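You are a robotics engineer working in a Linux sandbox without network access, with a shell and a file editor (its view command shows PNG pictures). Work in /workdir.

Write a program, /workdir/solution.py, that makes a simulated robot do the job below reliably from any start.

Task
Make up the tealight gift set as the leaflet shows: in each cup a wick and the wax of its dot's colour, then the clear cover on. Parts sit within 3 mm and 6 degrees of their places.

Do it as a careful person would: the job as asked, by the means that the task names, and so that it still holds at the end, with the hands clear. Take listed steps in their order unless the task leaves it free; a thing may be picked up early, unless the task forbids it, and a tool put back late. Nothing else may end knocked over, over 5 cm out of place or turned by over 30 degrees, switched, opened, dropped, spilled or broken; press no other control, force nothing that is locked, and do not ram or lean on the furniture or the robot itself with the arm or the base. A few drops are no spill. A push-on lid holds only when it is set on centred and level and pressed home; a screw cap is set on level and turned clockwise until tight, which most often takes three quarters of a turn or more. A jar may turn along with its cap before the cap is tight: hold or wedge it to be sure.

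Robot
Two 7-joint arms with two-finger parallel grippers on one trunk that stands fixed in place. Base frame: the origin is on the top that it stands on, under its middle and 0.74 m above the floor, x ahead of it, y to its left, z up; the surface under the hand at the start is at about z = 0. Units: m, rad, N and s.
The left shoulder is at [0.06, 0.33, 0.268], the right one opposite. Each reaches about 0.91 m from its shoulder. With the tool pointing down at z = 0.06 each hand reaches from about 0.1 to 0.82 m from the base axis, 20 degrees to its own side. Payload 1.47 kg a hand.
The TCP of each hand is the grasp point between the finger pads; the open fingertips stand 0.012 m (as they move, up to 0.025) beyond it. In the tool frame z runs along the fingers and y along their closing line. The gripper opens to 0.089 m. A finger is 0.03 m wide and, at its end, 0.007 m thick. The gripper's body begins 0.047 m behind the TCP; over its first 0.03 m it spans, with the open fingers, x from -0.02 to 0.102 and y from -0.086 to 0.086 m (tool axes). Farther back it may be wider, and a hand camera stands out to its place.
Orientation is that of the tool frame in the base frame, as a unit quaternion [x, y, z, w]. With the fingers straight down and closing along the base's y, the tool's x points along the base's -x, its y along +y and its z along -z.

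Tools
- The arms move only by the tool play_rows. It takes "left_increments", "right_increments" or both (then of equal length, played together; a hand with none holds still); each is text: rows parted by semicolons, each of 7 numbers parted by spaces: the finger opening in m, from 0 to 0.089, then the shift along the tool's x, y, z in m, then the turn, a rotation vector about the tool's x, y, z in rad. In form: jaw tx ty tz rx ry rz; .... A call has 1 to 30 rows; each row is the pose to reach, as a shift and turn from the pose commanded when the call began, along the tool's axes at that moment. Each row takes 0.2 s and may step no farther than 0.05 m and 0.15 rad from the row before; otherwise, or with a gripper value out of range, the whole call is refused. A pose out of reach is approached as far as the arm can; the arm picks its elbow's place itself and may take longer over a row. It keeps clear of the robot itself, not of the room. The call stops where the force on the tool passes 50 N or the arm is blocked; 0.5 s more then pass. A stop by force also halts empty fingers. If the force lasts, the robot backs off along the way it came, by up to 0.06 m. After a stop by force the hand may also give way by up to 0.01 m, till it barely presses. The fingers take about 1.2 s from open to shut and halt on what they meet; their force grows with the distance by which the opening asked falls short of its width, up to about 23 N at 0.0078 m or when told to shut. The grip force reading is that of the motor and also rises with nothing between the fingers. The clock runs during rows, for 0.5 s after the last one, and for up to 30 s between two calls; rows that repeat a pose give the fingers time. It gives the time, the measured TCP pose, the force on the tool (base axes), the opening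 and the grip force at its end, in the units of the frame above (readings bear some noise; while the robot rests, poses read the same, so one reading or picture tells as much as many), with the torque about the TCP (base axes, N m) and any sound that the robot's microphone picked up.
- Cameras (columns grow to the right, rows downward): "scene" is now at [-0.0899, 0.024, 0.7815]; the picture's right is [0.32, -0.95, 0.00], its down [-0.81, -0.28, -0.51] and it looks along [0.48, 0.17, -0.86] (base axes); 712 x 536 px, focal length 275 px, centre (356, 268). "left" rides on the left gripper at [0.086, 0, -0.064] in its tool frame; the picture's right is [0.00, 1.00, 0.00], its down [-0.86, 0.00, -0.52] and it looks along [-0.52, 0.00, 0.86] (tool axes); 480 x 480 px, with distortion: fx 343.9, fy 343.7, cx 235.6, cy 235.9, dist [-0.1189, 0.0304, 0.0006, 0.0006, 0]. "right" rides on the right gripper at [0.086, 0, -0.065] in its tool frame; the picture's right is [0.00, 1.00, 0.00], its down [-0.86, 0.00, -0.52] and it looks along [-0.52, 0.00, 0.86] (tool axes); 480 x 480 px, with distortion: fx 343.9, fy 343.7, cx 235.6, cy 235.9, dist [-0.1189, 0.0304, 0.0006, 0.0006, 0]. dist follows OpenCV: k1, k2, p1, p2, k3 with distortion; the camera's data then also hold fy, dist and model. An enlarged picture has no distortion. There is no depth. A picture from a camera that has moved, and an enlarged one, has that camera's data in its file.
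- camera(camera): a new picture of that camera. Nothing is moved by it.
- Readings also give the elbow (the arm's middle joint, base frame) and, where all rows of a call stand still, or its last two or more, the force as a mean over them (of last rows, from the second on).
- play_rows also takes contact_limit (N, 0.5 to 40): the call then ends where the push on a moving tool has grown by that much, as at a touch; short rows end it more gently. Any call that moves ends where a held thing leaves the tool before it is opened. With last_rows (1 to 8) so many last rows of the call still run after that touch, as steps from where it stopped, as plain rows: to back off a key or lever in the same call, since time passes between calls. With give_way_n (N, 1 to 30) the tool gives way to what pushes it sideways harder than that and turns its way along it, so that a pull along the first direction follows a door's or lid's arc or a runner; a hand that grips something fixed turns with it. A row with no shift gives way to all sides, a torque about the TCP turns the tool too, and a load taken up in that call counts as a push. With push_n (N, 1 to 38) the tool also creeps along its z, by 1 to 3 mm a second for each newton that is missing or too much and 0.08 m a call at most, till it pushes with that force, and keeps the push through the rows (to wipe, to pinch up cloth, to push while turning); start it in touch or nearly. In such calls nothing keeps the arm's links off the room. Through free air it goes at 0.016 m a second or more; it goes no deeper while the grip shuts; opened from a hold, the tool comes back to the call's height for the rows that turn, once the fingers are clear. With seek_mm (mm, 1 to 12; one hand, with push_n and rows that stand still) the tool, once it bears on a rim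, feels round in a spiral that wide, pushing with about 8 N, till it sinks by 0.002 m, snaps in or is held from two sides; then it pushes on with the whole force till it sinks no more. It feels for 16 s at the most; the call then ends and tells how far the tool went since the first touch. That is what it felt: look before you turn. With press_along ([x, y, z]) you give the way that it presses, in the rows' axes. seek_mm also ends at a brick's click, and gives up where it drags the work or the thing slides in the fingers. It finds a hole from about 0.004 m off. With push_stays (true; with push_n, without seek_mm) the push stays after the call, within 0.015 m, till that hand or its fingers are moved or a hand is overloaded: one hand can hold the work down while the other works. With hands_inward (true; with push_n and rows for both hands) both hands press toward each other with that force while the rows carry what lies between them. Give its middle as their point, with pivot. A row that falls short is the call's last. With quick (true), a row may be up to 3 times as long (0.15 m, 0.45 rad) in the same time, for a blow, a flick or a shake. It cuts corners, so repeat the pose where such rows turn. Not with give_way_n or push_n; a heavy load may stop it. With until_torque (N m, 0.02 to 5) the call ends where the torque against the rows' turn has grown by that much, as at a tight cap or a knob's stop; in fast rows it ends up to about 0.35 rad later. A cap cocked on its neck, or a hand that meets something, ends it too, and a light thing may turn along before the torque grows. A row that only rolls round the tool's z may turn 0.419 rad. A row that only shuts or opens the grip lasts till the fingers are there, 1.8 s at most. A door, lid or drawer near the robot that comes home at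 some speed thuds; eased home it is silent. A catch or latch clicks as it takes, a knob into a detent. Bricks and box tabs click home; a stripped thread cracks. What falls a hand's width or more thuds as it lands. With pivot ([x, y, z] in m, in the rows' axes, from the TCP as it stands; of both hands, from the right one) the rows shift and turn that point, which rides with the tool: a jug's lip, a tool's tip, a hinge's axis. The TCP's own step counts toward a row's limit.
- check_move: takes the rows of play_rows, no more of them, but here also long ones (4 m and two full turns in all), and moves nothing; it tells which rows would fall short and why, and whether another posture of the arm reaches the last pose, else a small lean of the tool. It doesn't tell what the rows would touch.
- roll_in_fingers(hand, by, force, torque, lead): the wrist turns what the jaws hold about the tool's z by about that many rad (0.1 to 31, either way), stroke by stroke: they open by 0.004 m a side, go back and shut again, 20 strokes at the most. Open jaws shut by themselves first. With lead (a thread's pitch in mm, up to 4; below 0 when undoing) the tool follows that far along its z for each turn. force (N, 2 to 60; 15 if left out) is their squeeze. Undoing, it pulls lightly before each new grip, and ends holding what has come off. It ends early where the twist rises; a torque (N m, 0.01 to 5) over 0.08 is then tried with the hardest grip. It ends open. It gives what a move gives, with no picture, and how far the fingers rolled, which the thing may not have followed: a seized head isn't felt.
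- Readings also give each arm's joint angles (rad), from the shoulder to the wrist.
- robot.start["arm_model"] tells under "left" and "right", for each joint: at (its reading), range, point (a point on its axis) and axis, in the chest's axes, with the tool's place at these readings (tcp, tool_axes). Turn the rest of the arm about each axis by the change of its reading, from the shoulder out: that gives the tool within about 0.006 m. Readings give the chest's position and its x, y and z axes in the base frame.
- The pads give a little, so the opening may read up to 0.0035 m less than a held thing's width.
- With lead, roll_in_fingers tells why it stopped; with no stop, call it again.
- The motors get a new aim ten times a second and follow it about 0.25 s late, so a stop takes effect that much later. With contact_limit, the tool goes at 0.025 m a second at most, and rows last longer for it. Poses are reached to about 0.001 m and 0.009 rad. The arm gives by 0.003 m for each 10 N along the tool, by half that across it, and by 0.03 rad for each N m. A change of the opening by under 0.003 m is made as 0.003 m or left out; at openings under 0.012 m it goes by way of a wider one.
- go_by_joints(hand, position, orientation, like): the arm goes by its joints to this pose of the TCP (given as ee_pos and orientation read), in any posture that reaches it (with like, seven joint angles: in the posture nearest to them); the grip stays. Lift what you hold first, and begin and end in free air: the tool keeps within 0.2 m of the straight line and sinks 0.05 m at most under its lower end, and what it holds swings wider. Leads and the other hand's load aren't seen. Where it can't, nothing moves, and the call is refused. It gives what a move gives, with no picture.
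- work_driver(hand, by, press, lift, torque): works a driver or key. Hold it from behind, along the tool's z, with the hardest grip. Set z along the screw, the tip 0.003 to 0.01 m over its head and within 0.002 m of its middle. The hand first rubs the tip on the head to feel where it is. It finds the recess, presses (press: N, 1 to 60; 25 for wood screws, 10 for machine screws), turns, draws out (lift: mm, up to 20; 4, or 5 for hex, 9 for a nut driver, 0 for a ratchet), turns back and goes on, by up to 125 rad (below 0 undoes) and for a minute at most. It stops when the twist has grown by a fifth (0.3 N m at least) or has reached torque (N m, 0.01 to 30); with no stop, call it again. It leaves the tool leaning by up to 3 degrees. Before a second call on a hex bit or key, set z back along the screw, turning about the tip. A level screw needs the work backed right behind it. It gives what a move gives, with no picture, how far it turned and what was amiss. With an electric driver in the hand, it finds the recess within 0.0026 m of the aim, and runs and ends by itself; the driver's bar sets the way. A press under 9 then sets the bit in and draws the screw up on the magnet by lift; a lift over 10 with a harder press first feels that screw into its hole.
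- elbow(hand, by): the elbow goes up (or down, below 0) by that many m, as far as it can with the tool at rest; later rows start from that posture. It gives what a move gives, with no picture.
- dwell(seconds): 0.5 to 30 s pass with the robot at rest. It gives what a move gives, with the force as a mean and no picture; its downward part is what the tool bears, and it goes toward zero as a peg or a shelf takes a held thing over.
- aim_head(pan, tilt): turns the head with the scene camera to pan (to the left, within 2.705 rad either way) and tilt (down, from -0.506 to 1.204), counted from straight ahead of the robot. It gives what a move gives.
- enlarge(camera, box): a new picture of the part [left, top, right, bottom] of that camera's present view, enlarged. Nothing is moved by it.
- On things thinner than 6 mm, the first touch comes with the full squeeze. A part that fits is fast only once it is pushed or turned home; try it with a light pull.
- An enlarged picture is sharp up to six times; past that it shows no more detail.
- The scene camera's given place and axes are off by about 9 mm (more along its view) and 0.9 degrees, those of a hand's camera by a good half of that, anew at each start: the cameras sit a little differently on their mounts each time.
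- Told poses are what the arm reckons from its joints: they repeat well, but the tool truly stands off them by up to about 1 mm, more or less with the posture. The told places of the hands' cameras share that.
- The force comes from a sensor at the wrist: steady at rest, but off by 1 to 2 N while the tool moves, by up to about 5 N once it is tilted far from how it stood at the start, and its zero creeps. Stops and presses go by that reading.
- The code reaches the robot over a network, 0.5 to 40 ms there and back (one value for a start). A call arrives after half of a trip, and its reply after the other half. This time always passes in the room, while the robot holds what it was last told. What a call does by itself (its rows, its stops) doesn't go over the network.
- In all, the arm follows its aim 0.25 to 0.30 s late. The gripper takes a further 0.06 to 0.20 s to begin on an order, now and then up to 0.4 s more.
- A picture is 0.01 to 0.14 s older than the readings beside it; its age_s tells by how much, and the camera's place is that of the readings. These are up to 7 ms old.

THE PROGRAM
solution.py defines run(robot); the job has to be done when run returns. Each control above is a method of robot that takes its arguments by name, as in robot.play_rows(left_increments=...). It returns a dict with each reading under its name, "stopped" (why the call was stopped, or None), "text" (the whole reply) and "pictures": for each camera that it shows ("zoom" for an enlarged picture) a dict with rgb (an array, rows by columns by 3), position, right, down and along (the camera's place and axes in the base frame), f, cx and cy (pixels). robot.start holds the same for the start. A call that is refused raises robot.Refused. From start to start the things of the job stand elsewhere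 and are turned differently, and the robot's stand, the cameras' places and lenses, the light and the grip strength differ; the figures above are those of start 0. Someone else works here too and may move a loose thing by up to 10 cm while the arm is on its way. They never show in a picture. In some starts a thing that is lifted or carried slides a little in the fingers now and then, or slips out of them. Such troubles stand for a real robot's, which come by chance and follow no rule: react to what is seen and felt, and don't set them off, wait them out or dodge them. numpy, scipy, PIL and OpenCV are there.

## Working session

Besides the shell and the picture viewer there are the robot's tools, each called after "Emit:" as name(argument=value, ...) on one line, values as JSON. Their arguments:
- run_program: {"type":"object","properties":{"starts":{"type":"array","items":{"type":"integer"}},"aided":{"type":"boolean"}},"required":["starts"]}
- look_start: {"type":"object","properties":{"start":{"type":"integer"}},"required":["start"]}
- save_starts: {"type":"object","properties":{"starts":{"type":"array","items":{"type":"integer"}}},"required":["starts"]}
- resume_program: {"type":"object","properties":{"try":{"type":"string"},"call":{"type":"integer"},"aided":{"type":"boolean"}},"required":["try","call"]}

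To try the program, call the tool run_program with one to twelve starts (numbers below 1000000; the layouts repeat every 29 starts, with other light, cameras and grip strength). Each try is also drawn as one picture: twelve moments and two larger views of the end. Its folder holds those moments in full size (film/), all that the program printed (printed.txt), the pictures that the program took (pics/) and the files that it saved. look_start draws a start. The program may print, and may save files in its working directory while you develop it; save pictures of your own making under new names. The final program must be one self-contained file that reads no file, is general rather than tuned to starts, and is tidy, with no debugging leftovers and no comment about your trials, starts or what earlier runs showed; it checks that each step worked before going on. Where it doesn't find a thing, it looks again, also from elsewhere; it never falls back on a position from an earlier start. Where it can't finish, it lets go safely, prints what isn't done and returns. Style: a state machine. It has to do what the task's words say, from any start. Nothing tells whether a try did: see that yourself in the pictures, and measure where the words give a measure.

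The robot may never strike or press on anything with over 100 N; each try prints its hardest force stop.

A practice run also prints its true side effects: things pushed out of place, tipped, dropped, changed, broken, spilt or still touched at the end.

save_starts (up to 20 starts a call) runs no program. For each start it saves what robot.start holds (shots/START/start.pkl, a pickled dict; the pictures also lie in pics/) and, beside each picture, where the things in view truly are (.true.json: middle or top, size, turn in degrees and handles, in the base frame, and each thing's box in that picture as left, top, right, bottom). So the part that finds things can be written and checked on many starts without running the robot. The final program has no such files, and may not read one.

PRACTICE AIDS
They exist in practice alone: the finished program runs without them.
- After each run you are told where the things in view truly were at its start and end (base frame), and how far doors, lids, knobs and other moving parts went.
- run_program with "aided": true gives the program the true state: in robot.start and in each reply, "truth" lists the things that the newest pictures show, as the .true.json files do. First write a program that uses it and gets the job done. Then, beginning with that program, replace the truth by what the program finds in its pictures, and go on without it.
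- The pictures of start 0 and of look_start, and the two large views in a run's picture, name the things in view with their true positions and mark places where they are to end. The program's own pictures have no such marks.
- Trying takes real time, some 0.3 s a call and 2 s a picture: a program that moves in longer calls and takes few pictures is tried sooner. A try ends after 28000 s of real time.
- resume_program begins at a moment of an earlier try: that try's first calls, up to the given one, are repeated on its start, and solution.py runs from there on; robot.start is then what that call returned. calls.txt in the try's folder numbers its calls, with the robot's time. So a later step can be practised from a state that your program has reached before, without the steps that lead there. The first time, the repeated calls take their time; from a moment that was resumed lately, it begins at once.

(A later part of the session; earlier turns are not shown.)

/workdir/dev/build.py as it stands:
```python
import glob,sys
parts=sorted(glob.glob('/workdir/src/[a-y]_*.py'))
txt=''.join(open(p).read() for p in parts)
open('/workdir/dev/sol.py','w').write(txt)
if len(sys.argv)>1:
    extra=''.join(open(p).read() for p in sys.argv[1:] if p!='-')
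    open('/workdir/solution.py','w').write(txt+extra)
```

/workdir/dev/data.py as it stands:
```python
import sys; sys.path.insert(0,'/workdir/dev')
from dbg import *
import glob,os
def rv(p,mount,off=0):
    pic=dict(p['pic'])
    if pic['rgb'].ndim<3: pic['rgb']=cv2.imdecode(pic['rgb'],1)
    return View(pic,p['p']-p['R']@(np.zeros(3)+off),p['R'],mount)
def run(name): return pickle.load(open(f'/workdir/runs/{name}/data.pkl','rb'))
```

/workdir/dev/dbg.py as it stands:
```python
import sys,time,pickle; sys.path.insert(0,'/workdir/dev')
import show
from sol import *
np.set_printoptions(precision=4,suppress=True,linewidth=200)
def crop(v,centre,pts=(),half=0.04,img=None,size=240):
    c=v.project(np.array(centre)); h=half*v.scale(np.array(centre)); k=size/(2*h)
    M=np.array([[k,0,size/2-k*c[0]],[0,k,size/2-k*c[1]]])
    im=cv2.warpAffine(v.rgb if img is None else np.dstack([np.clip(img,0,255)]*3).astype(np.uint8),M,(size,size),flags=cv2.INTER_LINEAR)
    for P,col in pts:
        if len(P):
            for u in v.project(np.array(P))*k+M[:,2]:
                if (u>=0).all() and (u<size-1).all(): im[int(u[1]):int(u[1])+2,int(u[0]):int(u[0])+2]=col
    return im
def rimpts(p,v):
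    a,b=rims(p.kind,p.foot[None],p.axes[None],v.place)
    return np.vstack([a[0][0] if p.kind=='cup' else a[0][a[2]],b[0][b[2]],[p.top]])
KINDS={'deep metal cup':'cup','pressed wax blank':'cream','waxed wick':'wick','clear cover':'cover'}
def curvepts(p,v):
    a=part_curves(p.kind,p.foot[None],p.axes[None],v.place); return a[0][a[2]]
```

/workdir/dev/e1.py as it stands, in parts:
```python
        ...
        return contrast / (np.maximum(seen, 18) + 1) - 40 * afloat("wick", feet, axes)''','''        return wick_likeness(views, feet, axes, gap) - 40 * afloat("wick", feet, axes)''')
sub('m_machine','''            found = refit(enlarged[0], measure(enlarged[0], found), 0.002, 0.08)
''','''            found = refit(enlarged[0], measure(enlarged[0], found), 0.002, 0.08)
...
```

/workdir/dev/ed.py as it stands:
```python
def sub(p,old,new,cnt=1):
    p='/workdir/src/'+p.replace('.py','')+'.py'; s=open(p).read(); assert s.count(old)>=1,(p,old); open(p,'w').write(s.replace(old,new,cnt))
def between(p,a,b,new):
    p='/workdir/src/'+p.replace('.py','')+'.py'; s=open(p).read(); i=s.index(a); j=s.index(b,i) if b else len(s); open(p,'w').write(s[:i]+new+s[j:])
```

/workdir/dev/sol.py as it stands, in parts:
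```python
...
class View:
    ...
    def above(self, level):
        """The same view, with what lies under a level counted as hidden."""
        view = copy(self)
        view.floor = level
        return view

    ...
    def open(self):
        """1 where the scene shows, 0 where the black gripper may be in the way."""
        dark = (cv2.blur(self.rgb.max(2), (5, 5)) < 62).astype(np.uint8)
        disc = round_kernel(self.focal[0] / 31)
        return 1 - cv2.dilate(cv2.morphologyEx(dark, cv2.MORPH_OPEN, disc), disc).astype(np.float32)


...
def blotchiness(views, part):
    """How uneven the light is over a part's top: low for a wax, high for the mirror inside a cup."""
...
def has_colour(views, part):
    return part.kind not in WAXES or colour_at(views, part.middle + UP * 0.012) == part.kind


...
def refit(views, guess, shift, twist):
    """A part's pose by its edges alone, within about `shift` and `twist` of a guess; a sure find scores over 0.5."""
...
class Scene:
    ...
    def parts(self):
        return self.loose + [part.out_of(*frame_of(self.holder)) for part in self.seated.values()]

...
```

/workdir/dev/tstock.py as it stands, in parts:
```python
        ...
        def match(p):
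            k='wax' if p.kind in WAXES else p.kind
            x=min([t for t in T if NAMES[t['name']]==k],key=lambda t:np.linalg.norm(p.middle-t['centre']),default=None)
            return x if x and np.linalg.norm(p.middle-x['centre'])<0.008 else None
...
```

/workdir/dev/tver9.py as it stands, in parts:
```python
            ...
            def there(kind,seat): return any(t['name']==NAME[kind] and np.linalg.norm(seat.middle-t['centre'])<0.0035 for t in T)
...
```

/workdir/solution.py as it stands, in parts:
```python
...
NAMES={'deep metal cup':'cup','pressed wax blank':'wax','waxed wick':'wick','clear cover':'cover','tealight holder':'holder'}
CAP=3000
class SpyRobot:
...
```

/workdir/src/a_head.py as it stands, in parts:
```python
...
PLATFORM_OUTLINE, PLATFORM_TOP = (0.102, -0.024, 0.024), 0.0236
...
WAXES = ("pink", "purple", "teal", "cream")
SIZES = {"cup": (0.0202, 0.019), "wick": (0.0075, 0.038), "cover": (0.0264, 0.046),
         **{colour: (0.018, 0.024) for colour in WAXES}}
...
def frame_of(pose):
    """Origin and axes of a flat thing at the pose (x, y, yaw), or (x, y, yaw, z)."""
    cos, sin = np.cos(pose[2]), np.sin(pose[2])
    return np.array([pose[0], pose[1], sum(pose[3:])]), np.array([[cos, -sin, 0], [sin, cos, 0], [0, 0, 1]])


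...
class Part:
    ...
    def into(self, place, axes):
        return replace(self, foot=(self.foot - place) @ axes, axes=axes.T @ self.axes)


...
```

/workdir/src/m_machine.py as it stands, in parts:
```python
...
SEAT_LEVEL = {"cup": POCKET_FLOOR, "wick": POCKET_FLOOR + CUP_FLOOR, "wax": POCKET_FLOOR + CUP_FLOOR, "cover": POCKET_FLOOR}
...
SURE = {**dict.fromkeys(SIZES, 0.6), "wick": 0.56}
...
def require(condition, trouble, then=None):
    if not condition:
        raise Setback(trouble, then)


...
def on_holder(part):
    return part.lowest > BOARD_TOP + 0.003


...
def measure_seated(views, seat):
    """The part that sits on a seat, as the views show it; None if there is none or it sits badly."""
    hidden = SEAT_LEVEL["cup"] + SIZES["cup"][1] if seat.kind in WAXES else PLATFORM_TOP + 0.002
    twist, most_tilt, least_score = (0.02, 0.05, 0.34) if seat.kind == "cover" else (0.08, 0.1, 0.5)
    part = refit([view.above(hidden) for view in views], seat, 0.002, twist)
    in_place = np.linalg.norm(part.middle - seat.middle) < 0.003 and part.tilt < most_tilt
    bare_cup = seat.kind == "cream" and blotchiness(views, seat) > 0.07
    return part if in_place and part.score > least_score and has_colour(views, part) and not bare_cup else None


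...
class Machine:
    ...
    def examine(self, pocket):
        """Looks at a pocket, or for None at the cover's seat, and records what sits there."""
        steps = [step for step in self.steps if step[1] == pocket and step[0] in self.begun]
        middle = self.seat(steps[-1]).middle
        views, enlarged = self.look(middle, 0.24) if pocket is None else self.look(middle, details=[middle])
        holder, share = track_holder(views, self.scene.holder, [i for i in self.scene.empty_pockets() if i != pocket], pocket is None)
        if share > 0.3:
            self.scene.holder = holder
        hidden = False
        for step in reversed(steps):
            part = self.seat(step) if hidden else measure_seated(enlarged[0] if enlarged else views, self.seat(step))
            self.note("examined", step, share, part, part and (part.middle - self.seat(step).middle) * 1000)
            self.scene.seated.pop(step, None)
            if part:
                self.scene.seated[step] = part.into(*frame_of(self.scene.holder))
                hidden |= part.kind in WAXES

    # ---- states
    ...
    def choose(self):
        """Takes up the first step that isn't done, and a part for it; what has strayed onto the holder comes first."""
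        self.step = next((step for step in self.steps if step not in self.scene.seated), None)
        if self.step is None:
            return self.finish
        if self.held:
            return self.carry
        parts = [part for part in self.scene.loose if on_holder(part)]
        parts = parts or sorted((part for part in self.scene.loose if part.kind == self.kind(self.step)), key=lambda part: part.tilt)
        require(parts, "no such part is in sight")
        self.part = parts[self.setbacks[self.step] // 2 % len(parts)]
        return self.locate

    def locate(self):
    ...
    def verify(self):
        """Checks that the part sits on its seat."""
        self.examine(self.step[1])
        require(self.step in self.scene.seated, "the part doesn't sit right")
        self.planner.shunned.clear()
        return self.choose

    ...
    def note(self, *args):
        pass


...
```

```bash
cd /workdir/dev && cat > e2.py <<'EOF'
from ed import *
sub('m_machine','''    """The part that sits on a seat, as the views show it; None if there is none or it sits badly."""
    hidden = SEAT_LEVEL["cup"] + SIZES["cup"][1] if seat.kind in WAXES else PLATFORM_TOP + 0.002
    twist, most_tilt, least_score = (0.02, 0.05, 0.34) if seat.kind == "cover" else (0.08, 0.1, 0.5)
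    part = refit([view.above(hidden) for view in views], seat, 0.002, twist)
    in_place = np.linalg.norm(part.middle - seat.middle) < 0.003 and part.tilt < most_tilt
    bare_cup = seat.kind == "cream" and blotchiness(views, seat) > 0.07
    return part if in_place and part.score > least_score and has_colour(views, part) and not bare_cup else None
''','''    """The part that is on a seat, as the views show it; None if there is none."""
    hidden = SEAT_LEVEL["cup"] + SIZES["cup"][1] if seat.kind in WAXES else PLATFORM_TOP + 0.002
    twist, least_score = (0.02, 0.34) if seat.kind == "cover" else (0.08, 0.5)
    part = refit([view.above(hidden) for view in views], seat, 0.002, twist)
    bare_cup = seat.kind == "cream" and blotchiness(views, seat) > 0.07
    return part if part.score > least_score and has_colour(views, part) and not bare_cup else None


def sits_well(part, seat):
    return np.linalg.norm(part.middle - seat.middle) < 0.003 and part.tilt < (0.05 if seat.kind == "cover" else 0.08)
''')
sub('m_machine','''        """Looks at a pocket, or for None at the cover's seat, and records what sits there."""''','''        """Looks at a pocket, or for None at the cover's seat, and records what sits there; a wick that is askew counts as loose."""''')
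sub('m_machine','''        hidden = False
        for step in reversed(steps):
            part = self.seat(step) if hidden else measure_seated(enlarged[0] if enlarged else views, self.seat(step))
            self.note("examined", step, share, part, part and (part.middle - self.seat(step).middle) * 1000)
            self.scene.seated.pop(step, None)
            if part:
                self.scene.seated[step] = part.into(*frame_of(self.scene.holder))
                hidden |= part.kind in WAXES
''','''        self.scene.loose = [part for part in self.scene.loose if np.linalg.norm(part.middle - middle) > 0.02]
        hidden = False
        for step in reversed(steps):
            seat = self.seat(step)
            part = seat if hidden else measure_seated(enlarged[0] if enlarged else views, seat)
            self.note("examined", step, share, part, part and (part.middle - seat.middle) * 1000)
            self.scene.seated.pop(step, None)
            if part and sits_well(part, seat):
                self.scene.seated[step] = part.into(*frame_of(self.scene.holder))
                hidden |= part.kind in WAXES
            elif part and part.kind == "wick" and part.score > SURE["wick"]:
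                self.scene.loose.append(part)
''')
sub('m_machine','''        self.part = parts[self.setbacks[self.step] // 2 % len(parts)]
        return self.locate
''','''        self.part = parts[self.setbacks[self.step] // 2 % len(parts)]
        return self.grasp if self.part.kind == "wick" and on_holder(self.part) else self.locate
''')
sub('m_machine','''        require(self.step in self.scene.seated, "the part doesn't sit right")
''','''        askew = any(on_holder(part) for part in self.scene.loose)
        require(self.step in self.scene.seated, "the part doesn't sit right", self.choose if askew else None)
''')
EOF
python3 e2.py; python3 - <<'EOF'
from data import *
import re
# tilt of seated cups / waxes / wicks as examined, over recent batches
from collections import defaultdict
T=defaultdict(list)
for f in glob.glob('/workdir/runs/02[456]*/log.txt'):
    for l in open(f):
        m=re.match(r"\s+examined \('(\w+)'.*? t(\d+) s([\d.]+)",l)
        if m and float(m[3])>0: T[m[1]].append(int(m[2]))
for k,v in T.items(): print(k,np.bincount(v))
EOF
```

```text
cup [ 16 346  27]
wick [150  39]
wax [ 33 111   1]
cover [10 19  6]
```

```bash
cd /workdir/dev && python3 build.py && python3 mkres.py 026_start293 298 && sed -i 's/^CAP=3000/CAP=500/' ../solution.py && sed -n 295,300p ../runs/026_start293/calls.txt | cut -c1-120
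```

```text
verify ('wick', 2) None {'cup', 'wick'} 5
295 472.2 s play_rows
296 473.2 s play_rows
297 474.4 s play_rows
298 476.2 s play_rows
299 478.2 s play_rows
300 479.2 s play_rows
```

Emit:
resume_program(try="026_start293", call=298, aided=true)

```text
start 293: the program ran to its end; ended at 842 s after 200 calls; force stops 0; side effects: set wick1 is still touched; picture: runs/027_start293/film.png
truly, at the start (base frame, m): tealight holder middle [0.29, 0.075, 0.012], turned -159.0 degrees; deep metal cup middle [0.397, 0.35, 0.019], turned 147.0 degrees; waxed wick middle [0.283, 0.431, 0.028], turned -25.0 degrees; pressed wax blank middle [0.328, -0.13, 0.021], turned 81.0 degrees; deep metal cup middle [0.235, 0.247, 0.019], turned -148.0 degrees; pressed wax blank middle [0.241, -0.202, 0.021], turned 55.0 degrees; deep metal cup middle [0.221, 0.376, 0.019], turned 56.0 degrees; pressed wax blank middle [0.318, -0.221, 0.021], turned 90.0 degrees; deep metal cup middle [0.428, 0.23, 0.017], turned 161.0 degrees; pressed wax blank middle [0.226, -0.08, 0.021], turned 119.0 degrees; clear cover middle [0.399, -0.18, 0.032], turned -90.0 degrees; gift set leaflet middle [0.592, 0.108, 0.133], turned -97.0 degrees; wax board middle [0.323, -0.181, 0.005], turned -90.0 degrees; folded teal t-shirt middle [0.379, -0.479, 0.029], turned -89.0 degrees; folded teal t-shirt middle [0.396, -0.474, 0.009], turned -91.0 degrees; cup board middle [0.325, 0.345, 0.005], turned -90.0 degrees
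truly, at the end (base frame, m): tealight holder middle [0.29, 0.075, 0.012], turned -159.0 degrees; deep metal cup middle [0.22, 0.044, 0.026], turned 147.0 degrees; waxed wick middle [0.221, 0.043, 0.038], turned -81.0 degrees; pressed wax blank middle [0.328, -0.13, 0.021], turned 81.0 degrees; deep metal cup middle [0.316, 0.079, 0.026], turned 108.0 degrees; waxed wick middle [0.444, 0.413, 0.079], turned -151.0 degrees; pressed wax blank middle [0.241, -0.202, 0.021], turned 55.0 degrees; deep metal cup middle [0.269, 0.062, 0.026], turned 57.0 degrees; waxed wick middle [0.268, 0.063, 0.038], turned -88.0 degrees; pressed wax blank middle [0.318, -0.221, 0.021], turned 90.0 degrees; deep metal cup middle [0.363, 0.098, 0.026], turned 97.0 degrees; waxed wick middle [0.317, 0.079, 0.038], turned -128.0 degrees; pressed wax blank middle [0.226, -0.08, 0.021], turned 119.0 degrees; clear cover middle [0.399, -0.18, 0.032], turned -90.0 degrees; cup board middle [0.325, 0.345, 0.005], turned -90.0 degrees; teal t-shirt middle [0.323, 0.634, 0.05], its own corners (two of the hem, then the upper outer ends) [[0.422, 0.591, 0.006], [0.39, 0.61, 0.005], [0.42, 0.674, 0.035], [0.42, 0.659, 0.008]], the middle of its top edge [0.264, 0.656, 0.082], 12% lying open
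CAP
calls 200 real 524
```

```bash
cd /workdir/dev && grep -v "examined ('cup" ../runs/027_start293/log.txt | cut -c1-330 | head -32
```

```text
[survey] ('wick', 2) call 2 clock 480 real 3 cpu 1
   holder [ 0.2921  0.0699 -2.7817  0.0005] 0.694 [([0.29, 0.075, 0.012], -159.0)]
[inspect] ('wick', 2) call 35 clock 526 real 44 cpu 4
   examined ('wick', 0) 0.544 None None 
   examined ('wick', 1) 0.609 None None 
   examined ('wick', 2) 0.659 <wick [269.2  60.6  40.2] up[-0.    0.12  0.99] t7 s0.75 err[ 0.2 -0.4  2.2] t7> [ 0.7036 -0.6693  2.1897] 
   examined ('wick', 3) 0.685 <wick [220.6  42.8  39.2] up[0. 0. 1.] t0 s0.72 err[-0.4 -0.2  1.2] t0> [ 0.0736 -0.8599  1.379 ] 
[take_stock] ('wick', 2) call 68 clock 570 real 92 cpu 14
   close look <wick [434.3 463.8  22.1] up[0. 0. 1.] t0 s0.63 err[-0.7 -0.2  3.1] t0> <wick [434.6 464.2  19. ] up[0. 0. 1.] t0 s0.78 err[-0.4  0.2  0. ] t0> 
   close look <wick [443.8 413.3  19. ] up[0. 0. 1.] t0 s0.72 err[-0.2  0.3  0. ] t0> <wick [443.4 413.2  19. ] up[0. 0. 1.] t0 s0.78 err[-0.6  0.2  0. ] t0> 
[search_holder] ('wick', 2) call 84 clock 624 real 177 cpu 59
   on holder [<cover [286.2  63.7  24.5] up[-0.02  0.05 -1.  ] t177 s0.59>, <cover [286.6  59.3  46.1] up[ 0.02  0.04 -1.  ] t177 s0.56>, <cover [286.1  59.5  47.9] up[ 0.02  0.02 -1.  ] t178 s0.54>, <cover [269.8  55.   30.6] up[-0.08  0.09 -0.99] t173 s0.54>] 
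   close look <cover [286.2  63.7  24.5] up[-0.02  0.05 -1.  ] t177 s0.59> <cover [289.3  82.5  27.7] up[ 0.04  0.   -1.  ] t178 s0.52> 
   close look <cover [286.6  59.3  46.1] up[ 0.02  0.04 -1.  ] t177 s0.56> <cover [283.3  87.4  43.5] up[ 0.04 -0.11 -0.99] t173 s0.51> 
      loose 7 missing ['cover'] ['<wick [269.2  60.6  40.2] up[-0.    0.12  0.99] t7 s0.75 err[ 0.2 -0.4  2.2] t7>']
[grasp] ('wick', 2) call 109 clock 693 real 323 cpu 147
   pick [0.2691 0.0644 0.0712] [ 0.0035 -0.1214 -0.9926] 0.194 <wick [ 0.   0.  31.2] up[ 0.  0. -1.] t180 s0.75> 
   shift [ 0.0004 -0.0002  0.    ] 0.612 
[carry] ('wick', 2) call 120 clock 721 real 360 cpu 159
   holder [ 0.2926  0.0704 -2.7823  0.0001] 0.867 [([0.29, 0.075, 0.012], -159.0)]
   held <wick [-0.2  0.  31.2] up[ 0.  0. -1.] t180 s0.75> <wick [ 0.6  0.2 31.3] up[ 0.02  0.   -1.  ] t179 s0.91> world <wick [268.2  61.6  99.2] up[-0. -0.  1.] t0 s0.75 err[ 0.2 -0.4  2.2] t1><wick [268.2  60.7  99.1] up[-0.   -0.01  1.  ] t1 s0.91 err[ 0.2 -1.3  2.1] t1>
[insert] ('wick', 2) call 124 clock 724 real 366 cpu 159
   inserted [-0.0003  0.0004  0.0014] [0. 0. 0.] 
[verify] ('wick', 2) call 131 clock 735 real 379 cpu 159
   examined ('wick', 2) 0.757 <wick [268.4  62.3  38.6] up[0.01 0.01 1.  ] t1 s0.71 err[ 0.4 -0.7  0.6] t0> [-0.1516  1.0972  0.5278] 
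[locate] ('wick', 1) call 141 clock 746 real 394 cpu 162
   located <wick [434.5 463.9  19. ] up[0. 0. 1.] t0 s0.78 err[-0.5 -0.1  0. ] t0> 
[grasp] ('wick', 1) call 149 clock 757 real 409 cpu 165
   pick [0.4345 0.4639 0.0502] [ 0.  0. -1.] 0.107 <wick [ 0.   0.  31.2] up[ 0.  0. -1.] t180 s0.78> 
   shift [0.0003 0.0007 0.    ] 0.623 
[carry] ('wick', 1) call 160 clock 781 real 441 cpu 173
   holder [ 0.2925  0.07   -2.7816 -0.0002] 0.861 [([0.29, 0.075, 0.012], -159.0)]
```

```bash
cd /workdir/dev && grep -h "located <teal" ../runs/026_start293/log.txt ../runs/026_start295/log.txt | cut -c1-150; grep -A12 "call 452 " ../runs/026_start295/log.txt | cut -c1-200 | head -8; grep "close look\|loose" ../runs/026_start291/log.txt | cut -c1-220; cat ../src/c_holder.py
```

```text
   located <teal [226.  -79.4  21. ] up[0. 0. 1.] t0 s0.95 err[-0.   0.6  0. ] t0> 
   located <teal [ 279.7 -111.9   21. ] up[0. 0. 1.] t0 s0.87 err[0.7 0.1 0. ] t0> 
   located <teal [260.2 -54.2  21. ] up[0. 0. 1.] t0 s0.91 err[ 0.2 -0.2  0. ] t0> 
   located <teal [249.   -8.1  21. ] up[0. 0. 1.] t0 s0.81 err[-0.   0.9  0. ] t0> 
[grasp] ('wax', 3) call 452 clock 725 real 1512 cpu 210
   pick [ 0.2572 -0.055   0.0503] [ 0.1443  0.0387 -0.9888] 0.092 <teal [ 1.3  0.  29.4] up[-0.15  0.   -0.99] t171 s0.91> 
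   shift [-0.0005  0.0003  0.    ] 0.802 
  !! SETBACK the fingers met something w 0.048
[recover] ('wax', 3) call 459 clock 740 real 1543 cpu 216
[survey] ('wax', 3) call 463 clock 744 real 1547 cpu 216
   holder [ 0.3212  0.168   2.7732 -0.0006] 0.758 [([0.323, 0.173, 0.012], 159.0)]
[inspect] ('wax', 3) call 496 clock 779 real 1589 cpu 219
   close look <wick [429.5 438.9  28. ] up[0. 0. 1.] t0 s0.70 err[-0.5 -0.1  0. ] t0> <wick [430.1 439.4  28. ] up[0. 0. 1.] t0 s0.85 err[0.1 0.4 0. ] t0> 
   close look <wick [ 472.9 -333.8   19.3] up[0.48 0.45 0.76] t41 s0.46> <wick [ 466.  -316.6   20.3] up[-0.05  0.98  0.21] t78 s0.37> 
   close look <wick [ 415.8 -306.6    6.9] up[-1.   -0.03 -0.03] t92 s0.50> <wick [ 392.4 -305.6    8.2] up[ 1.   -0.02  0.04] t88 s0.31> 
   close look <wick [ 388.8 -306.3    5.6] up[-0.99 -0.03 -0.1 ] t96 s0.62> <wick [ 359.3 -289.4   22.2] up[0.   0.95 0.32] t71 s0.47> 
   close look <wick [ 362.2 -306.4    6.7] up[-1.   -0.04 -0.04] t92 s0.59> <wick [ 364.6 -305.5    6. ] up[-1.    0.01 -0.08] t95 s0.37> 
   close look <wick [ 385.1 -306.6   21.4] up[ 0.96 -0.06  0.27] t74 s0.54> <wick [ 414.5 -286.3   16.9] up[0.03 1.   0.02] t89 s0.46> 
   close look <wick [ 387.3 -339.3    8.8] up[1.   0.03 0.07] t86 s0.59> <wick [ 351.6 -343.3   28. ] up[0. 0. 1.] t0 s0.41> 
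   close look <wick [368.4 248.8  14. ] up[0.22 0.9  0.37] t68 s0.52> <wick [391.9 229.1  24.4] up[ 0.89 -0.08  0.46] t63 s0.30> 
   close look <wick [358.7 124.7  29.4] up[ 0.09 -0.38  0.92] t23 s0.52> <wick [342.6 141.1  20.9] up[-0.96  0.1   0.25] t76 s0.40> 
   close look <wick [155.6 150.8  14.8] up[-0.12 -0.9   0.42] t65 s0.52> <wick [151.2 117.9   5.7] up[ 0.67 -0.74 -0.09] t95 s0.34> 
      loose 12 missing ['wick'] ['<purple [299.2 -57.3  19.3] up[0.02 0.49 0.87] t30 s1.01 err[ 0.2 -0.3  0.3] t28>', '<wick [293.9 474.5  18.8] up[0.02 0.7  0.71] t44 s0.81 err[-0.1 -0.5  1.8] t49>', '<wick [251.  477.6
      loose 6 missing [] ['<purple [299.1 -57.3  19. ] up[-0.02  0.46  0.89] t27 s1.01 err[ 0.1 -0.3 -0. ] t28>', '<wick [466.9 294.7   5.5] up[ 0.99 -0.04 -0.1 ] t96 s0.80 err[-0.1 -0.3  1.5] t99>']


# ---------------------------------------------------------------- the holder

DOTS = np.array([(x, DOT_Y, DOT_TOP) for x in POCKET_X])
POCKETS = np.array([(x, 0, POCKET_EDGE) for x in POCKET_X])


def coloured_dots(view):
    """The strongly coloured spots of a dot's size, as (hue index, point on the ledge's level)."""
    spots = []
    for hue in range(3):
        _, _, stats, middles = cv2.connectedComponentsWithStats((view.hues == hue).astype(np.uint8))
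        for area, middle in zip(stats[1:, 4], middles[1:]):
            if area >= 15:
                point, right, below = view.on_level(middle + [[0, 0], [1, 0], [0, 1]], DOT_TOP)
                if 0.45 < area * np.cross(below - point, right - point)[2] / (np.pi * DOT_RADIUS ** 2) < 1.9:
                    spots.append((hue, point))
    return spots


def holder_likeness(view, pose):
    """How well a view shows four dots on a grey strip with the grey platform behind it, up to 1."""
    grey = [(x, DOT_Y, LEDGE_TOP) for x in (-0.1, -0.063, -0.051, -0.039, 0, 0.039, 0.051, 0.063, 0.1)]
    grey += [(x, y, PLATFORM_TOP) for x in (-0.1, -0.051, 0, 0.051, 0.1) for y in (-0.02, 0.02)]
    pixels = view.project(placed(pose, np.vstack([DOTS, grey])))
    if not view.shows(pixels[:4]).all():
        return 0.0
    tones = sample(view.tones, pixels)
    strip = np.median(tones[4:13], 0)
    marked = np.linalg.norm(tones[:4] - strip, axis=1) > 0.18
    plain = (np.linalg.norm(tones[4:, :2] - strip[:2], axis=1) < 0.11)[view.shows(pixels[4:])]
    colours = len(set(hue_of(tones[:4])))
    return float(marked.all() and colours == 4 and np.abs(strip[:2]).sum() < 0.4) * plain.sum() / max(len(plain), 12)


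def holder_guesses(view):
    """Poses of the holder that the dots in one view speak for, as (likeness, pose), best first."""
    guesses = []
    for (hue_a, a), (hue_b, b) in combinations(coloured_dots(view), 2):
        for i, j in product(range(4), repeat=2):
            gap = POCKET_X[j] - POCKET_X[i]
            if hue_a != hue_b and abs(gap) > 0.06 and abs(np.linalg.norm(b - a) / abs(gap) - 1) < 0.1:
                yaw = np.arctan2(*((b - a) / gap)[1::-1])
                pose = np.r_[((a + b - rot("z", yaw) @ (DOTS[i] + DOTS[j])) / 2)[:2], yaw]
                guesses.append((holder_likeness(view, pose), pose))
    return sorted((g for g in guesses if g[0] > 0.55), key=lambda g: -g[0])


def find_holder(views):
    """The pose that most views agree on, or None."""
    guesses = [g for view in views for g in holder_guesses(view)[:3]]

    def support(guess):
        return guess[0] + sum(score for score, pose in guesses if np.linalg.norm(pose[:2] - guess[1][:2]) < 0.02
                              and abs(wrap(pose[2] - guess[1][2])) < 0.2)

    return max(guesses, key=support)[1] if guesses else None


def holder_curves(empty):
    """Points and tangents of the holder's edges in its own frame, given its empty pockets."""
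    return join([circle(POCKETS[i], POCKET_RADIUS, 40) for i in empty] + [circle(dot, DOT_RADIUS, 24) for dot in DOTS]
                + [rectangle(*BASE_OUTLINE, LEDGE_TOP), rectangle(*PLATFORM_OUTLINE, PLATFORM_TOP)])


def track_holder(views, pose, empty, covered=False, reach=0.0025):
    """The holder's pose (x, y, yaw, z) near a known one, and the share of its edges that was found."""
    points, tangents = holder_curves(empty)
    fillings = [np.vstack([circle([POCKET_X[i], 0, z], 0.022, 12)[0] for z in (0.023, 0.04)]) for i in range(4) if i not in empty]
    for filling in [hull_points(Part("cover", UP * POCKET_FLOOR))] if covered else fillings:
        views = [view.without(placed(pose, filling)) for view in views]

    def curves(x, _):
        return placed(x, points), tangents @ rot("z", x[2]).T, np.ones(len(points), bool)

    return fit_edges(views, curves, pose, (reach, 0.0012, 0.0006, 0.0005), [0, 0, 0, 300])


def finger_curves(opening):
    """Points and tangents of the fingers' outlines, in the tool frame."""
    lines = (((0.015, 0.003, 0.0016), (0.015, 0.006, 0.0016)), ((0.015, 0.0073, 0.005), (0.015, 0.0073, 0.014)),
             ((-0.015, 0.0001, 0.007), (-0.015, 0.0001, 0.019)), ((0.012, 0, 0.0016), (-0.01, 0, 0.0016)))
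    return join(segment(*((x, side * (opening / 2 + y), fingertip(opening) - z) for x, y, z in line), 80)
                for side, line in product((-1, 1), lines))


def calibrate(views, fingers, opening, mount, pose):
    """Fits the camera's mount (in place) and the holder's pose to views of the empty holder and one of the fingers."""
    spots = []
    for view in views:
        for _, point in coloured_dots(view):
            gaps = np.linalg.norm(placed(pose, DOTS) - point, axis=1)
            if gaps.min() < 0.023:
                spots.append((view, gaps.argmin(), view.project(point)))
    if len(spots) < 8:
        return pose, 0.0
    stiffness = np.r_[0, 0, 0, np.full(3, 1 / 0.006), np.full(3, 1 / 0.015)]

    def dot_misses(x):
        mount[:] = x[3:]
        dots = placed(x[:3], DOTS)
        return np.r_[np.arcsinh(np.concatenate([view.project(dots[i]) - pixel for view, i, pixel in spots])), stiffness * x]

    def curves(x, view):
        mount[:] = x[3:]
        points, tangents = finger_shape if view is fingers else (placed(x[:3], shape[0]), shape[1] @ rot("z", x[2]).T)
        return points, tangents, np.ones(len(points), bool)

    shape, finger_shape = holder_curves(range(4)), finger_curves(opening)
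    x = least_squares(dot_misses, np.r_[pose, np.zeros(6)], x_scale=1e-2).x
    x, _ = fit_edges(views, curves, x, (0.002, 0.001), stiffness)
    x, share = fit_edges([*views, fingers], curves, x, (0.002, 0.001, 0.0007), stiffness)
    mount[:] = x[3:]
    return x[:3], share
```

```bash
cd /workdir && cat src/d_parts.py src/g_room.py
```

```text
# ---------------------------------------------------------------- finding cups and waxes

MAP_STEP = 0.0025
FAINT = 0.3
RANDOM = np.random.default_rng(0)


def table_cells(area, step=MAP_STEP):
    """A grid of table points (x, y) over the area [low corner, high corner]."""
    return np.stack(np.meshgrid(*(np.arange(a, b, step) for a, b in area.T), indexing="ij"), -1)


def flatten(view, image, cells, z):
    """An image of the view laid onto the level z, and where that is seen."""
    pixels = view.project(np.dstack([cells, np.full(cells.shape[:2], z)]))
    return sample(image, pixels), view.shows(pixels)


def mosaic(views, images, cells, z, wanted=True):
    """The mean of the views' images laid onto the level z; 0 where no view sees it."""
    total, count = np.zeros((2,) + cells.shape[:2], np.float32)
    for view, image in zip(views, images):
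        corners = view.on_level(grid([0, view.size[0]], [0, view.size[1]]), z)[:, :2]
        near = wanted & ((cells >= corners.min(0)) & (cells <= corners.max(0))).all(2)
        pixels = view.project(np.c_[cells[near], np.full(near.sum(), z)])
        seen = view.shows(pixels)
        total[near] += sample(image, pixels) * seen
        count[near] += seen
    return total / np.maximum(count, 1)


def peaks(scores, cells, spacing, least, count):
    best = (scores >= least) & (scores == ndimage.maximum_filter(scores, int(spacing / MAP_STEP) | 1))
    found = []
    for point in cells[best][np.argsort(-scores[best])]:
        if len(found) < count and all(np.linalg.norm(point - other) > spacing / 2 for other in found):
            found.append(point)
    return found


def evidence(view, kind):
    """An image that rises by 1 or more from the table to a part of this kind."""
    if kind in WAXES[:3]:
        return view.tint / (-0.25 if kind == "teal" else 0.25)
    return view.warmth / -0.14


def round_spots(views, kind, area, count):
    """Table points where the views show a round patch that may be this kind of part."""
    cells = table_cells(area)
    radius = SIZES[kind][0]
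    inner, outer = (radius - 0.008, radius + (0.007 if kind == "cup" else 0.012))
    total, weight = np.zeros((2,) + cells.shape[:2])
    for view in views:
        image = (view.hues == WAXES.index(kind)).astype(np.float32) if kind in WAXES[:3] else evidence(view, kind)
        flat, seen = flatten(view, image, cells, 0.023)
        if kind not in WAXES[:3]:
            seen &= np.abs(flatten(view, view.tint, cells, 0.023)[0]) < 0.2
        flat = np.where(seen, flat, np.nan)
        for way in circle(0, 1, 12)[0][:, :2] / MAP_STEP:
            inside, outside = (ndimage.shift(flat, np.round(-way * r), order=0, cval=np.nan) for r in (inner, outer))
            known = np.isfinite(inside + outside)
            total += np.where(known, np.clip(inside - outside, -1, 1), 0)
            weight += known
    return peaks(total / (weight + 4), cells, 0.03, 0.35, count)


def rims(kind, feet, axes, eye, count=24):
    """Points, tangents and visibility of the upper and lower rim of cylinders, each rim as far as it is outline."""
    radius, height = SIZES[kind]
    outward, along = (v @ axes.transpose(0, 2, 1) for v in circle(0, 1, count))
    up = axes[:, None, :, 2]
    low = feet[:, None] + radius * outward + CHAMFER * up
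    high = low + (height - CHAMFER - (kind in WAXES) * CHAMFER) * up
    side_seen = ((eye - low) * outward).sum(2) > 0
    return ((high, along, side_seen != (((eye - high) * up).sum(2) > 0)),
            (low, along, side_seen != (((eye - low) * up).sum(2) < 0)))


def outline_contrast(view, image, kind, feet, axes, gap):
    """Sum of the evidence's fall across each pose's outline, and the number of points seen."""
    high, low = rims(kind, feet, axes, view.place)
    if kind == "cup":
        facing = ((view.place - high[0][:, :1]) * axes[:, None, :, 2]).sum(2) > 0.03
        points, tangents, visible = high[0], high[1], np.broadcast_to(facing, high[2].shape)
    else:
        points, tangents, visible = (np.concatenate(pair, 1) for pair in zip(high, low))
    pixels, across = normals(view, points, tangents)
    across *= np.sign(((pixels - pixels.mean(1, keepdims=True)) * across).sum(2, keepdims=True))
    across *= gap * view.scale(feet[0])
    seen = visible & view.shows(pixels + across)
    fall = np.clip(sample(image, pixels - across) - sample(image, pixels + across), -1, 2.5)
    fall = np.where(fall > 1, 0.9 + 0.1 * fall, fall)
    if kind not in WAXES[:3]:
        fall *= np.abs(sample(view.tint, pixels - 2 * across)) < 0.2
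    return (fall * seen).sum(1), seen.sum(1)


def hole_darkness(view, feet, axes):
    """How clearly a wax's hole shows in the middle of its top, from 0 to 1; and whether it is in sight."""
    tops = feet + axes[:, :, 2] * SIZES["cream"][1]
    ring = view.project(tops[:, None] + circle(0, 0.006, 6)[0] @ axes.transpose(0, 2, 1))
    depth = sample(view.light, ring).min(1) - sample(view.light, view.project(tops))
    seen = view.shows(ring).all(1) & ((unit(view.place - tops) * axes[:, :, 2]).sum(1) > 0.3)
    return np.clip(depth / 0.6, 0, 1) * seen, seen


def blotchiness(views, part):
    """How uneven the light is over a part's top: low for a wax, high for the mirror inside a cup."""
    rings = np.array([circle(UP * SIZES[part.kind][1], r, 24)[0] for r in np.arange(0.005, 0.0151, 0.002)])
    steps = []
    for view in views:
        pixels = view.project(rings @ part.axes.T + part.foot)
        if view.shows(pixels).all() and unit(view.place - part.top) @ part.up > 0.4:
            steps.append(np.abs(np.diff(sample(view.light, pixels), 2, axis=0)).mean())
    return np.median(steps) if steps else np.nan


def colour_at(views, point):
    """The name of the colour that the views show round a point; cream stands for any pale one."""
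    pixels = [view.project(circle(point, 0.004, 8)[0]) for view in views]
    tones = np.concatenate([sample(view.tones, p)[view.shows(p)] for view, p in zip(views, pixels)])
    return WAXES[hue_of(np.median(tones, 0))] if len(tones) else None


def has_colour(views, part):
    return part.kind not in WAXES or colour_at(views, part.middle + UP * 0.012) == part.kind


def looks_like(views, part):
    """Whether the views show a part's colour where it is, and tell a cup and the cream wax apart."""
    blotchy = blotchiness(views, part) if part.kind in ("cup", "cream") else np.nan
    return has_colour(views, part) and not (blotchy < 0.04 if part.kind == "cup" else blotchy > 0.04)


def afloat(kind, feet, axes):
    """By how much poses sink into the table or hang above a board."""
    lowest = feet[:, 2] - foot_height(kind, axes)
    return np.maximum(np.abs(lowest - BOARD_TOP / 2) - BOARD_TOP / 2 - 0.0015, 0)


def climb(kind, score, feet, axes, rounds, pivot=0.7):
    """Random search for the best pose. Each round is (sampling gap, shift, turn) and keeps the best few."""
    lever = SIZES[kind][1] * pivot
    for gap, shift, twist in rounds:
        best = np.argsort(-score(feet, axes, gap))[:12].repeat(30)
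        noise = RANDOM.normal(size=(2, len(best), 3)) * RANDOM.random((len(best), 1))
        noise[:, ::30] = 0
        held = feet[best] + axes[best, :, 2] * lever + noise[0] * shift
        axes = axes[best] @ turn(noise[1] * twist)
        feet = held - axes[:, :, 2] * lever
    scores = score(feet, axes, rounds[-1][0])
    return Part(kind, feet[scores.argmax()], axes[scores.argmax()], scores.max())


def resting(kind, spot, reach, step, axes, pivot):
    """Poses on the table or on a board, with the point `pivot` of the way up the axis near the spot."""
    offsets = grid(*[np.arange(-reach, reach + 1e-6, step)] * 2, [0, BOARD_TOP])
    feet = -axes[:, :, 2] * SIZES[kind][1] * pivot + np.r_[spot, 0]
    feet[:, 2] = foot_height(kind, axes)
    return (feet[:, None] + offsets).reshape(-1, 3), axes.repeat(len(offsets), 0)


def facing_views(views, spot):
    """The few views that show most of a spot."""
    ring = circle(np.r_[spot, 0.02], 0.025, 8)[0]
    shown = [view.shows(view.project(ring)).sum() * view.scale(ring[0]) ** 0.5 for view in views]
    return [views[i] for i in np.argsort(shown)[::-1][:4] if shown[i] > 0.3 * max(shown)]


def fit_round(views, kind, spot):
    """The pose of a loose cup or wax near a spot, with a score of about 1 for a sure find."""
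    views = facing_views(views, spot)
    if not views:
        return Part(kind, np.r_[spot, 0])
    images = [evidence(view, kind) for view in views]

    def score(feet, axes, gap):
        fall, seen = np.sum([outline_contrast(view, image, kind, feet, axes, gap)
                             for view, image in zip(views, images)], 0)
        total = fall / (np.maximum(seen, 36) + 4)
        if kind != "cup":
            dark, seen = np.sum([hole_darkness(view, feet, axes) for view in views], 0)
            total *= 1 - min(0.0004 / gap, 0.4) * (1 - dark / np.maximum(seen, 1))
        return total - 40 * afloat(kind, feet, axes) - 0.03 * np.sqrt(np.abs(1 - axes[:, 2, 2]))

    axes = np.concatenate([[np.eye(3)], tilted([0.4], 8), tilted([np.pi / 2], 12)])
    feet, axes = resting(kind, spot, 0.009, 0.003, axes, 1 if kind == "cup" else 0.5)
    rounds = [(0.004, 0.003, 0.2), (0.003, 0.002, 0.15), (0.002, 0.0015, 0.1), (0.0015, 0.001, 0.06),
              (0.001, 0.0007, 0.04), (0.001, 0.0005, 0.03), (0.001, 0.0003, 0.02)]
    return climb(kind, score, feet, axes, rounds)


# ---------------------------------------------------------------- the cover and the things round the work

ROOM = np.array([[0.0, -0.44], [0.76, 1.0]])
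BASKET, BASKET_CORNER, BASKET_RIM, BASKET_LOAD = (0.15, 0.115), 0.025, 0.085, 0.15
LEAFLET, LEAFLET_TOP = (0.21, 0.0965), 0.265
OTHER_TOP = 0.045
HAZE = np.float32([-13, -13, 2.5])


def outside(*excess):
    """Distance from a solid, given by how far points lie beyond each of its bounds; negative inside."""
    return np.sqrt(sum(np.maximum(e, 0) ** 2 for e in excess)) + np.minimum(np.maximum.reduce(excess), 0)


def slab(pose, half_x, half_y, top):
    """The distance function of a block that stands on the table."""
    def distance(points):
        u, v, z = np.moveaxis(local(pose, points), -1, 0)
        return outside(np.abs(u) - half_x, np.abs(v) - half_y, z - top)
    return distance


def tent(pose):
    """The distance function of the leaflet, which stands on the table like a roof."""
    def distance(points):
        u, v, z = np.moveaxis(local(pose, points), -1, 0)
        u, v, slope = np.abs(u) - LEAFLET[0] - 0.007, np.abs(v) - LEAFLET[1] - 0.007, LEAFLET_TOP / LEAFLET[1]
        return np.maximum(outside(u, v, z - LEAFLET_TOP - 0.01), (z + slope * v) / np.hypot(1, slope))
    return distance


def basket_wall(u, v):
    return outside(np.abs(u) - BASKET[0] + BASKET_CORNER, np.abs(v) - BASKET[1] + BASKET_CORNER) - BASKET_CORNER


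def tub(pose):
    """The distance function of the basket, with the washing heaped up in it."""
    def distance(points):
        u, v, z = np.moveaxis(local(pose, points), -1, 0)
        side, slope = basket_wall(u, v) - 0.001, 1.3
        return np.maximum(outside(side, z - BASKET_LOAD), (z - BASKET_RIM - 0.002 + slope * side) / np.hypot(1, slope))
    return distance


def best_matches(image, cells, weights, reach, count):
    """Poses (x, y, yaw) where the pattern weights(u, v) best matches a map, for a pattern like after half a turn."""
    step = cells[1, 0, 0] - cells[0, 0, 0]
    offsets = table_cells(np.outer([-1, 1], [1, 1]) * (reach // step) * step + [[0], [1e-6]], step)
    yaws = np.arange(0, np.pi, step / reach)
    scores = np.array([cv2.filter2D(np.float32(image), -1, np.float32(weights(*np.moveaxis(
        offsets @ rot("z", yaw)[:2, :2], -1, 0))), borderType=cv2.BORDER_CONSTANT) for yaw in yaws])
    best, poses = scores.max(0), []
    for _ in range(count):
        i, j = np.unravel_index(best.argmax(), best.shape)
        poses.append(np.r_[cells[i, j], yaws[scores[:, i, j].argmax()]])
        best[np.linalg.norm(cells - cells[i, j], axis=2) < reach / 3] = -np.inf
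    return poses


def leaflet_weights(u, v):
    gap = outside(np.abs(u) - LEAFLET[0], np.abs(v) - LEAFLET[1])
    return -np.sign(gap) * (np.abs(gap) < 0.02)


def rim_weights(u, v):
    gap = basket_wall(u, v) + 0.0015
    return np.exp(-(gap / 0.004) ** 2) - 0.4 * np.exp(-(gap / 0.01) ** 2)


def polish(score, pose, reach, steps=2):
    """Searches ever finer grids for the flat pose with the best score; returns both."""
    for _ in range(5):
        shifts = np.linspace(-reach, reach, 2 * steps + 1)
        poses = pose + grid(shifts, shifts, np.linspace(-3, 3, 5) * min(reach, 0.01))
        reach, steps = reach / 2, 2
        scores = score(poses)
        pose = poses[scores.argmax()]
    return scores.max(), pose


def all_placed(poses, points):
    return points @ rot("z", poses[:, 2]).transpose(0, 2, 1) + (poses * [1, 1, 0])[:, None]


def step_across(views, images, poses, inner, outer):
    """For each pose, the mean fall of the images from inner points to outer ones, up to 1."""
    total, count = np.zeros((2, len(poses)))
    for view, image in zip(views, images):
        if not view.shows(view.project(placed(poses[0], inner))).any():
            continue
        a, b = (view.project(all_placed(poses, points)) for points in (inner, outer))
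        seen = view.shows(a) & view.shows(b)
        total += (np.tanh(sample(image, a) - sample(image, b)) * seen).sum(1)
        count += seen.sum(1)
    return total / (count + len(inner) / 2)


def loop(half_x, half_y, z, grow, corner=0.0):
    """Points along a rectangle that is grown outward, without its corners."""
    x, y = np.linspace(corner - half_x, half_x - corner, 14), np.linspace(corner - half_y, half_y - corner, 10)
    return np.vstack([grid(x, [-half_y - grow, half_y + grow], [z]), grid([-half_x - grow, half_x + grow], y, [z])])


def flat_pose(part):
    return np.r_[part.foot[:2], np.arctan2(part.axes[1, 0], part.axes[0, 0])]


def haze_contrast(view, feet, axes, gap):
    """Sum of the fall in haze across the outlines of covers, and the number of points seen."""
    points, tangents, visible = cover_outline(feet, axes, view.place)
    pixels, across = normals(view, points, tangents)
    across *= np.sign(((pixels - pixels.mean(1, keepdims=True)) * across).sum(2, keepdims=True)) * gap * view.scale(feet[0])
    seen = visible & view.shows(pixels + across)
    fall = (sample(view.tones, pixels - across) - sample(view.tones, pixels + across)) @ HAZE
    return (np.tanh(fall) * seen).sum(1), seen.sum(1)


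def label_contrast(view, feet, axes, gap):
    """How well the edges of the label show on covers, brown from the front and faint from behind, and the points seen."""
    def pixels(half):
        return view.project(grid([-half, half], np.linspace(-0.022, 0.022, 6), [SIZES["cover"][1]]) @ axes.transpose(0, 2, 1) + feet[:, None])

    label, beside = pixels(LABEL_HALF_LENGTH - gap), pixels(LABEL_HALF_LENGTH + gap)
    facing = (unit(view.place - feet - axes[:, :, 2] * SIZES["cover"][1]) * axes[:, :, 2]).sum(1, keepdims=True)
    change = sample(view.tones, label) - sample(view.tones, beside)
    brown, faint = np.tanh(change @ [4, 4, 0]), np.tanh(np.linalg.norm(change * EDGE_GAIN, axis=2) / 0.06 - 0.6)
    seen = view.shows(label) & view.shows(beside) & (np.abs(facing) > 0.2)
    return (np.where(facing > 0, 2 * brown - 1, faint * (brown < 0.7)) * seen).sum(1), seen.sum(1)


def ink_side(views, cover):
    """Positive where the label's bold heading lies on the side of it that the cover's axes say."""
    heading = grid(np.linspace(-0.02, 0.02, 30), np.linspace(0.003, 0.013, 8), [SIZES["cover"][1]])
    pairs = [(view, view.project(np.array([heading * [1, -1, 1], heading]) @ cover.axes.T + cover.foot)) for view in views]
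    return sum((np.tanh(np.subtract(*sample(view.light, pixels))) * view.shows(pixels).all(0)).sum() for view, pixels in pairs)


def fit_cover(views, guess):
    """The cover near a guess, on whichever face it rests; a sure find scores over 0.6."""
    views = facing_views(views, guess.middle[:2])
    if not views:
        return guess

    def score(feet, axes, gap):
        haze, seen = np.sum([haze_contrast(view, feet, axes, gap) for view in views], 0)
        label, shown = np.sum([label_contrast(view, feet, axes, max(gap, 0.0015)) for view in views], 0)
        askew = np.sqrt(np.abs(1 - np.abs(axes[:, 2, 1:]).max(1) ** 2))
        return haze / (seen + 10) + 0.25 * label / (shown + 8) - 40 * afloat("cover", feet, axes) - 0.1 * askew

    def search(feet, axes, sizes):
        return climb("cover", score, feet, axes, [(max(size, 0.001), size * 0.7, size * np.array([60, 15, 10])) for size in sizes], 0.5)

    def rolled(box, rolls):
        axes = (box.axes @ rot("x", rolls)).repeat(27, 0)
        return np.tile(box.middle + grid(*[[0, -0.003, 0.003]] * 3), (len(rolls), 1)) - axes[:, :, 2] * COVER_HALVES[2], axes

    leans = np.array([[0, 0], [-0.2, 0], [0.2, 0], *grid([-0.25, 0, 0.25], [-0.4, 0.4])])
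    axes = rot("z", flat_pose(guess)[2]) @ rot("y", leans[:, 0]) @ rot("x", leans[:, 1])
    box = search(*resting("cover", guess.middle[:2], 0.02, 0.005, axes, 0.5), (0.007, 0.005))
    if box.score < 0.7 * FAINT:
        return box
    boxes = [search(*rolled(start, np.arange(12) * np.pi / 12), (0.004, 0.003, 0.002, 0.0015)) for start in (box, guess)]
    box = max(boxes, key=lambda part: part.score)
    faces = [search(*rolled(box, quarter * np.pi / 2 + np.array([-0.2, 0, 0.2])), (0.003, 0.002, 0.0015, 0.001, 0.0005)) for quarter in range(4)]
    cover = max(faces, key=lambda part: part.score)
    return replace(cover, axes=cover.axes @ rot("z", np.pi * (ink_side(views, cover) < 0)))


def cover_guesses(views, area, taken):
    """Flat poses where the views show a hazy bar, with or without a warm label; taken(points) tells where tall things are."""
    def weights(labelled, u, v):
        body = outside(np.abs(u) - COVER_HALF_LENGTH, np.abs(v) - SIZES["cover"][0])
        label = (body < 0) & (np.abs(u) < LABEL_HALF_LENGTH) & labelled
        around = (body > 0.006) & (body < 0.018)
        hazy = (body < 0) & ~label
        return (5 * label + around) / (5 * label + around).sum() - hazy / hazy.sum()

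    cells = table_cells(area, 0.004)
    free = ~ndimage.binary_dilation(taken(np.dstack([cells, np.full(cells.shape[:2], 0.065)])), iterations=7)
    wood = wood_tones(views)
    images = [np.where(np.abs(view.tint) < 0.15, np.clip(view.warmth - wood[0] - wood[1], -0.2, 0), -0.1) for view in views]
    return [pose for labelled, level, count in ((True, 0.052, 2), (False, 0.03, 5))
            for pose in best_matches(mosaic(views, images, cells, level, free), cells, partial(weights, labelled), 0.13, count)]


def wood_tones(views):
    cells = table_cells(WORK_AREA, 0.01)
    return np.median(np.concatenate([flat[seen] for flat, seen in (flatten(v, v.tones, cells, 0) for v in views)]), 0)


def find_boards(views, wood):
    """The cork boards, as (pose, half length, half width)."""
    cells = table_cells(WORK_AREA)
    images = [np.sign(cv2.blur(view.warmth, (5, 5)) - wood[0] - wood[1] - 0.2) for view in views]
    cork = np.uint8(mosaic(views, images, cells, BOARD_TOP) > 0)
    count, labels = cv2.connectedComponents(cv2.morphologyEx(cork, cv2.MORPH_OPEN, round_kernel(0.016 / MAP_STEP)))
    boards = []
    for patch in (cells[labels == i] for i in range(1, count)):
        if len(patch) * MAP_STEP ** 2 > 0.004:
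            middle, size, angle = cv2.minAreaRect(np.float32(patch * 1000))
            boards.append((np.r_[np.array(middle) / 1000, np.radians(angle)], *(np.array(size) / 2000 + MAP_STEP / 2)))
    return boards


def distance_to(part, points):
    radius, height = SIZES[part.kind]
    u, v, z = np.moveaxis((points - part.foot) @ part.axes, -1, 0)
    if part.kind == "cover":
        return outside(np.abs(u) - COVER_HALF_LENGTH, np.abs(v) - radius, np.abs(z - height / 2) - height / 2)
    across = np.hypot(u, v)
    if part.kind == "wick":
        return np.minimum(outside(across - radius, np.abs(z - DISC_HEIGHT / 2) - DISC_HEIGHT / 2),
                          outside(across - STEM_RADIUS, np.abs(z - height / 2) - height / 2))
    return outside(across - radius, np.abs(z - height / 2) - height / 2)


def find_obstacles(views, wood, known):
    """Distance functions of the leaflet, the basket and whatever else hides the table but isn't known."""
    cells = table_cells(ROOM, 0.005)
    pale = [np.tanh((wood[0] + wood[1] - 0.09 - cv2.blur(view.warmth, (3, 3))) / 0.05) for view in views]
    grey = [np.where(view.hues < 0, image, 0) for view, image in zip(views, pale)]
    found = []

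    def unexplained(images, z):
        points = np.dstack([cells, np.full(cells.shape[:2], 0.012)])
        free = np.min([distance(points) for distance in [known, *found]], 0) > 0.012
        return np.where(free, mosaic(views, images, cells, z), -1)

    def leaflet_score(poses):
        return step_across(views, grey, poses, loop(*LEAFLET, 0, -0.004), loop(*LEAFLET, 0, 0.004))

    def rim_score(poses):
        rim = loop(*BASKET, BASKET_RIM, -0.0015, 0.03)
        return sum(step_across(views, bright, poses, rim, loop(*BASKET, BASKET_RIM, grow, 0.03)) for grow in (-0.006, 0.003)) / 2

    guess = best_matches(unexplained(grey, 0), cells, leaflet_weights, 0.26, 1)[0]
    score, pose = polish(leaflet_score, guess, 0.012, 3)
    if score > 0.2:
        found.append(tent(pose))
    bright = [view.paleness for view in views]
    ridges = [cv2.blur(np.tanh(pale_detail(view, 0.011)), (5, 5)) * (image > 0) for view, image in zip(views, grey)]
    guesses = best_matches(np.maximum(unexplained(ridges, BASKET_RIM), 0), cells, rim_weights, 0.2, 3)
    score, pose = max((polish(rim_score, guess, 0.006, 3) for guess in guesses), key=lambda fit: fit[0])
    if score > 0.2:
        found.append(tub(pose))
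    rest = cv2.morphologyEx(np.uint8(unexplained(pale, 0.01) > 0.6), cv2.MORPH_OPEN, round_kernel(11))
    gaps = np.float32(ndimage.distance_transform_edt(1 - rest) * 0.005) if rest.any() else np.ones(rest.shape, np.float32)

    def others(points):
        index = np.clip((points[..., :2] - ROOM[0]) / 0.005, 0, np.array(gaps.shape) - 1)
        return outside(sample(gaps, index[..., ::-1]) - 0.005, points[..., 2] - OTHER_TOP)

    return found + [others]
```

```bash
cd /workdir && python3 dev/build.py dev/spy.py && sed -i 's/^CAP=3000/CAP=4000/' solution.py
```

```text
(no output)
```

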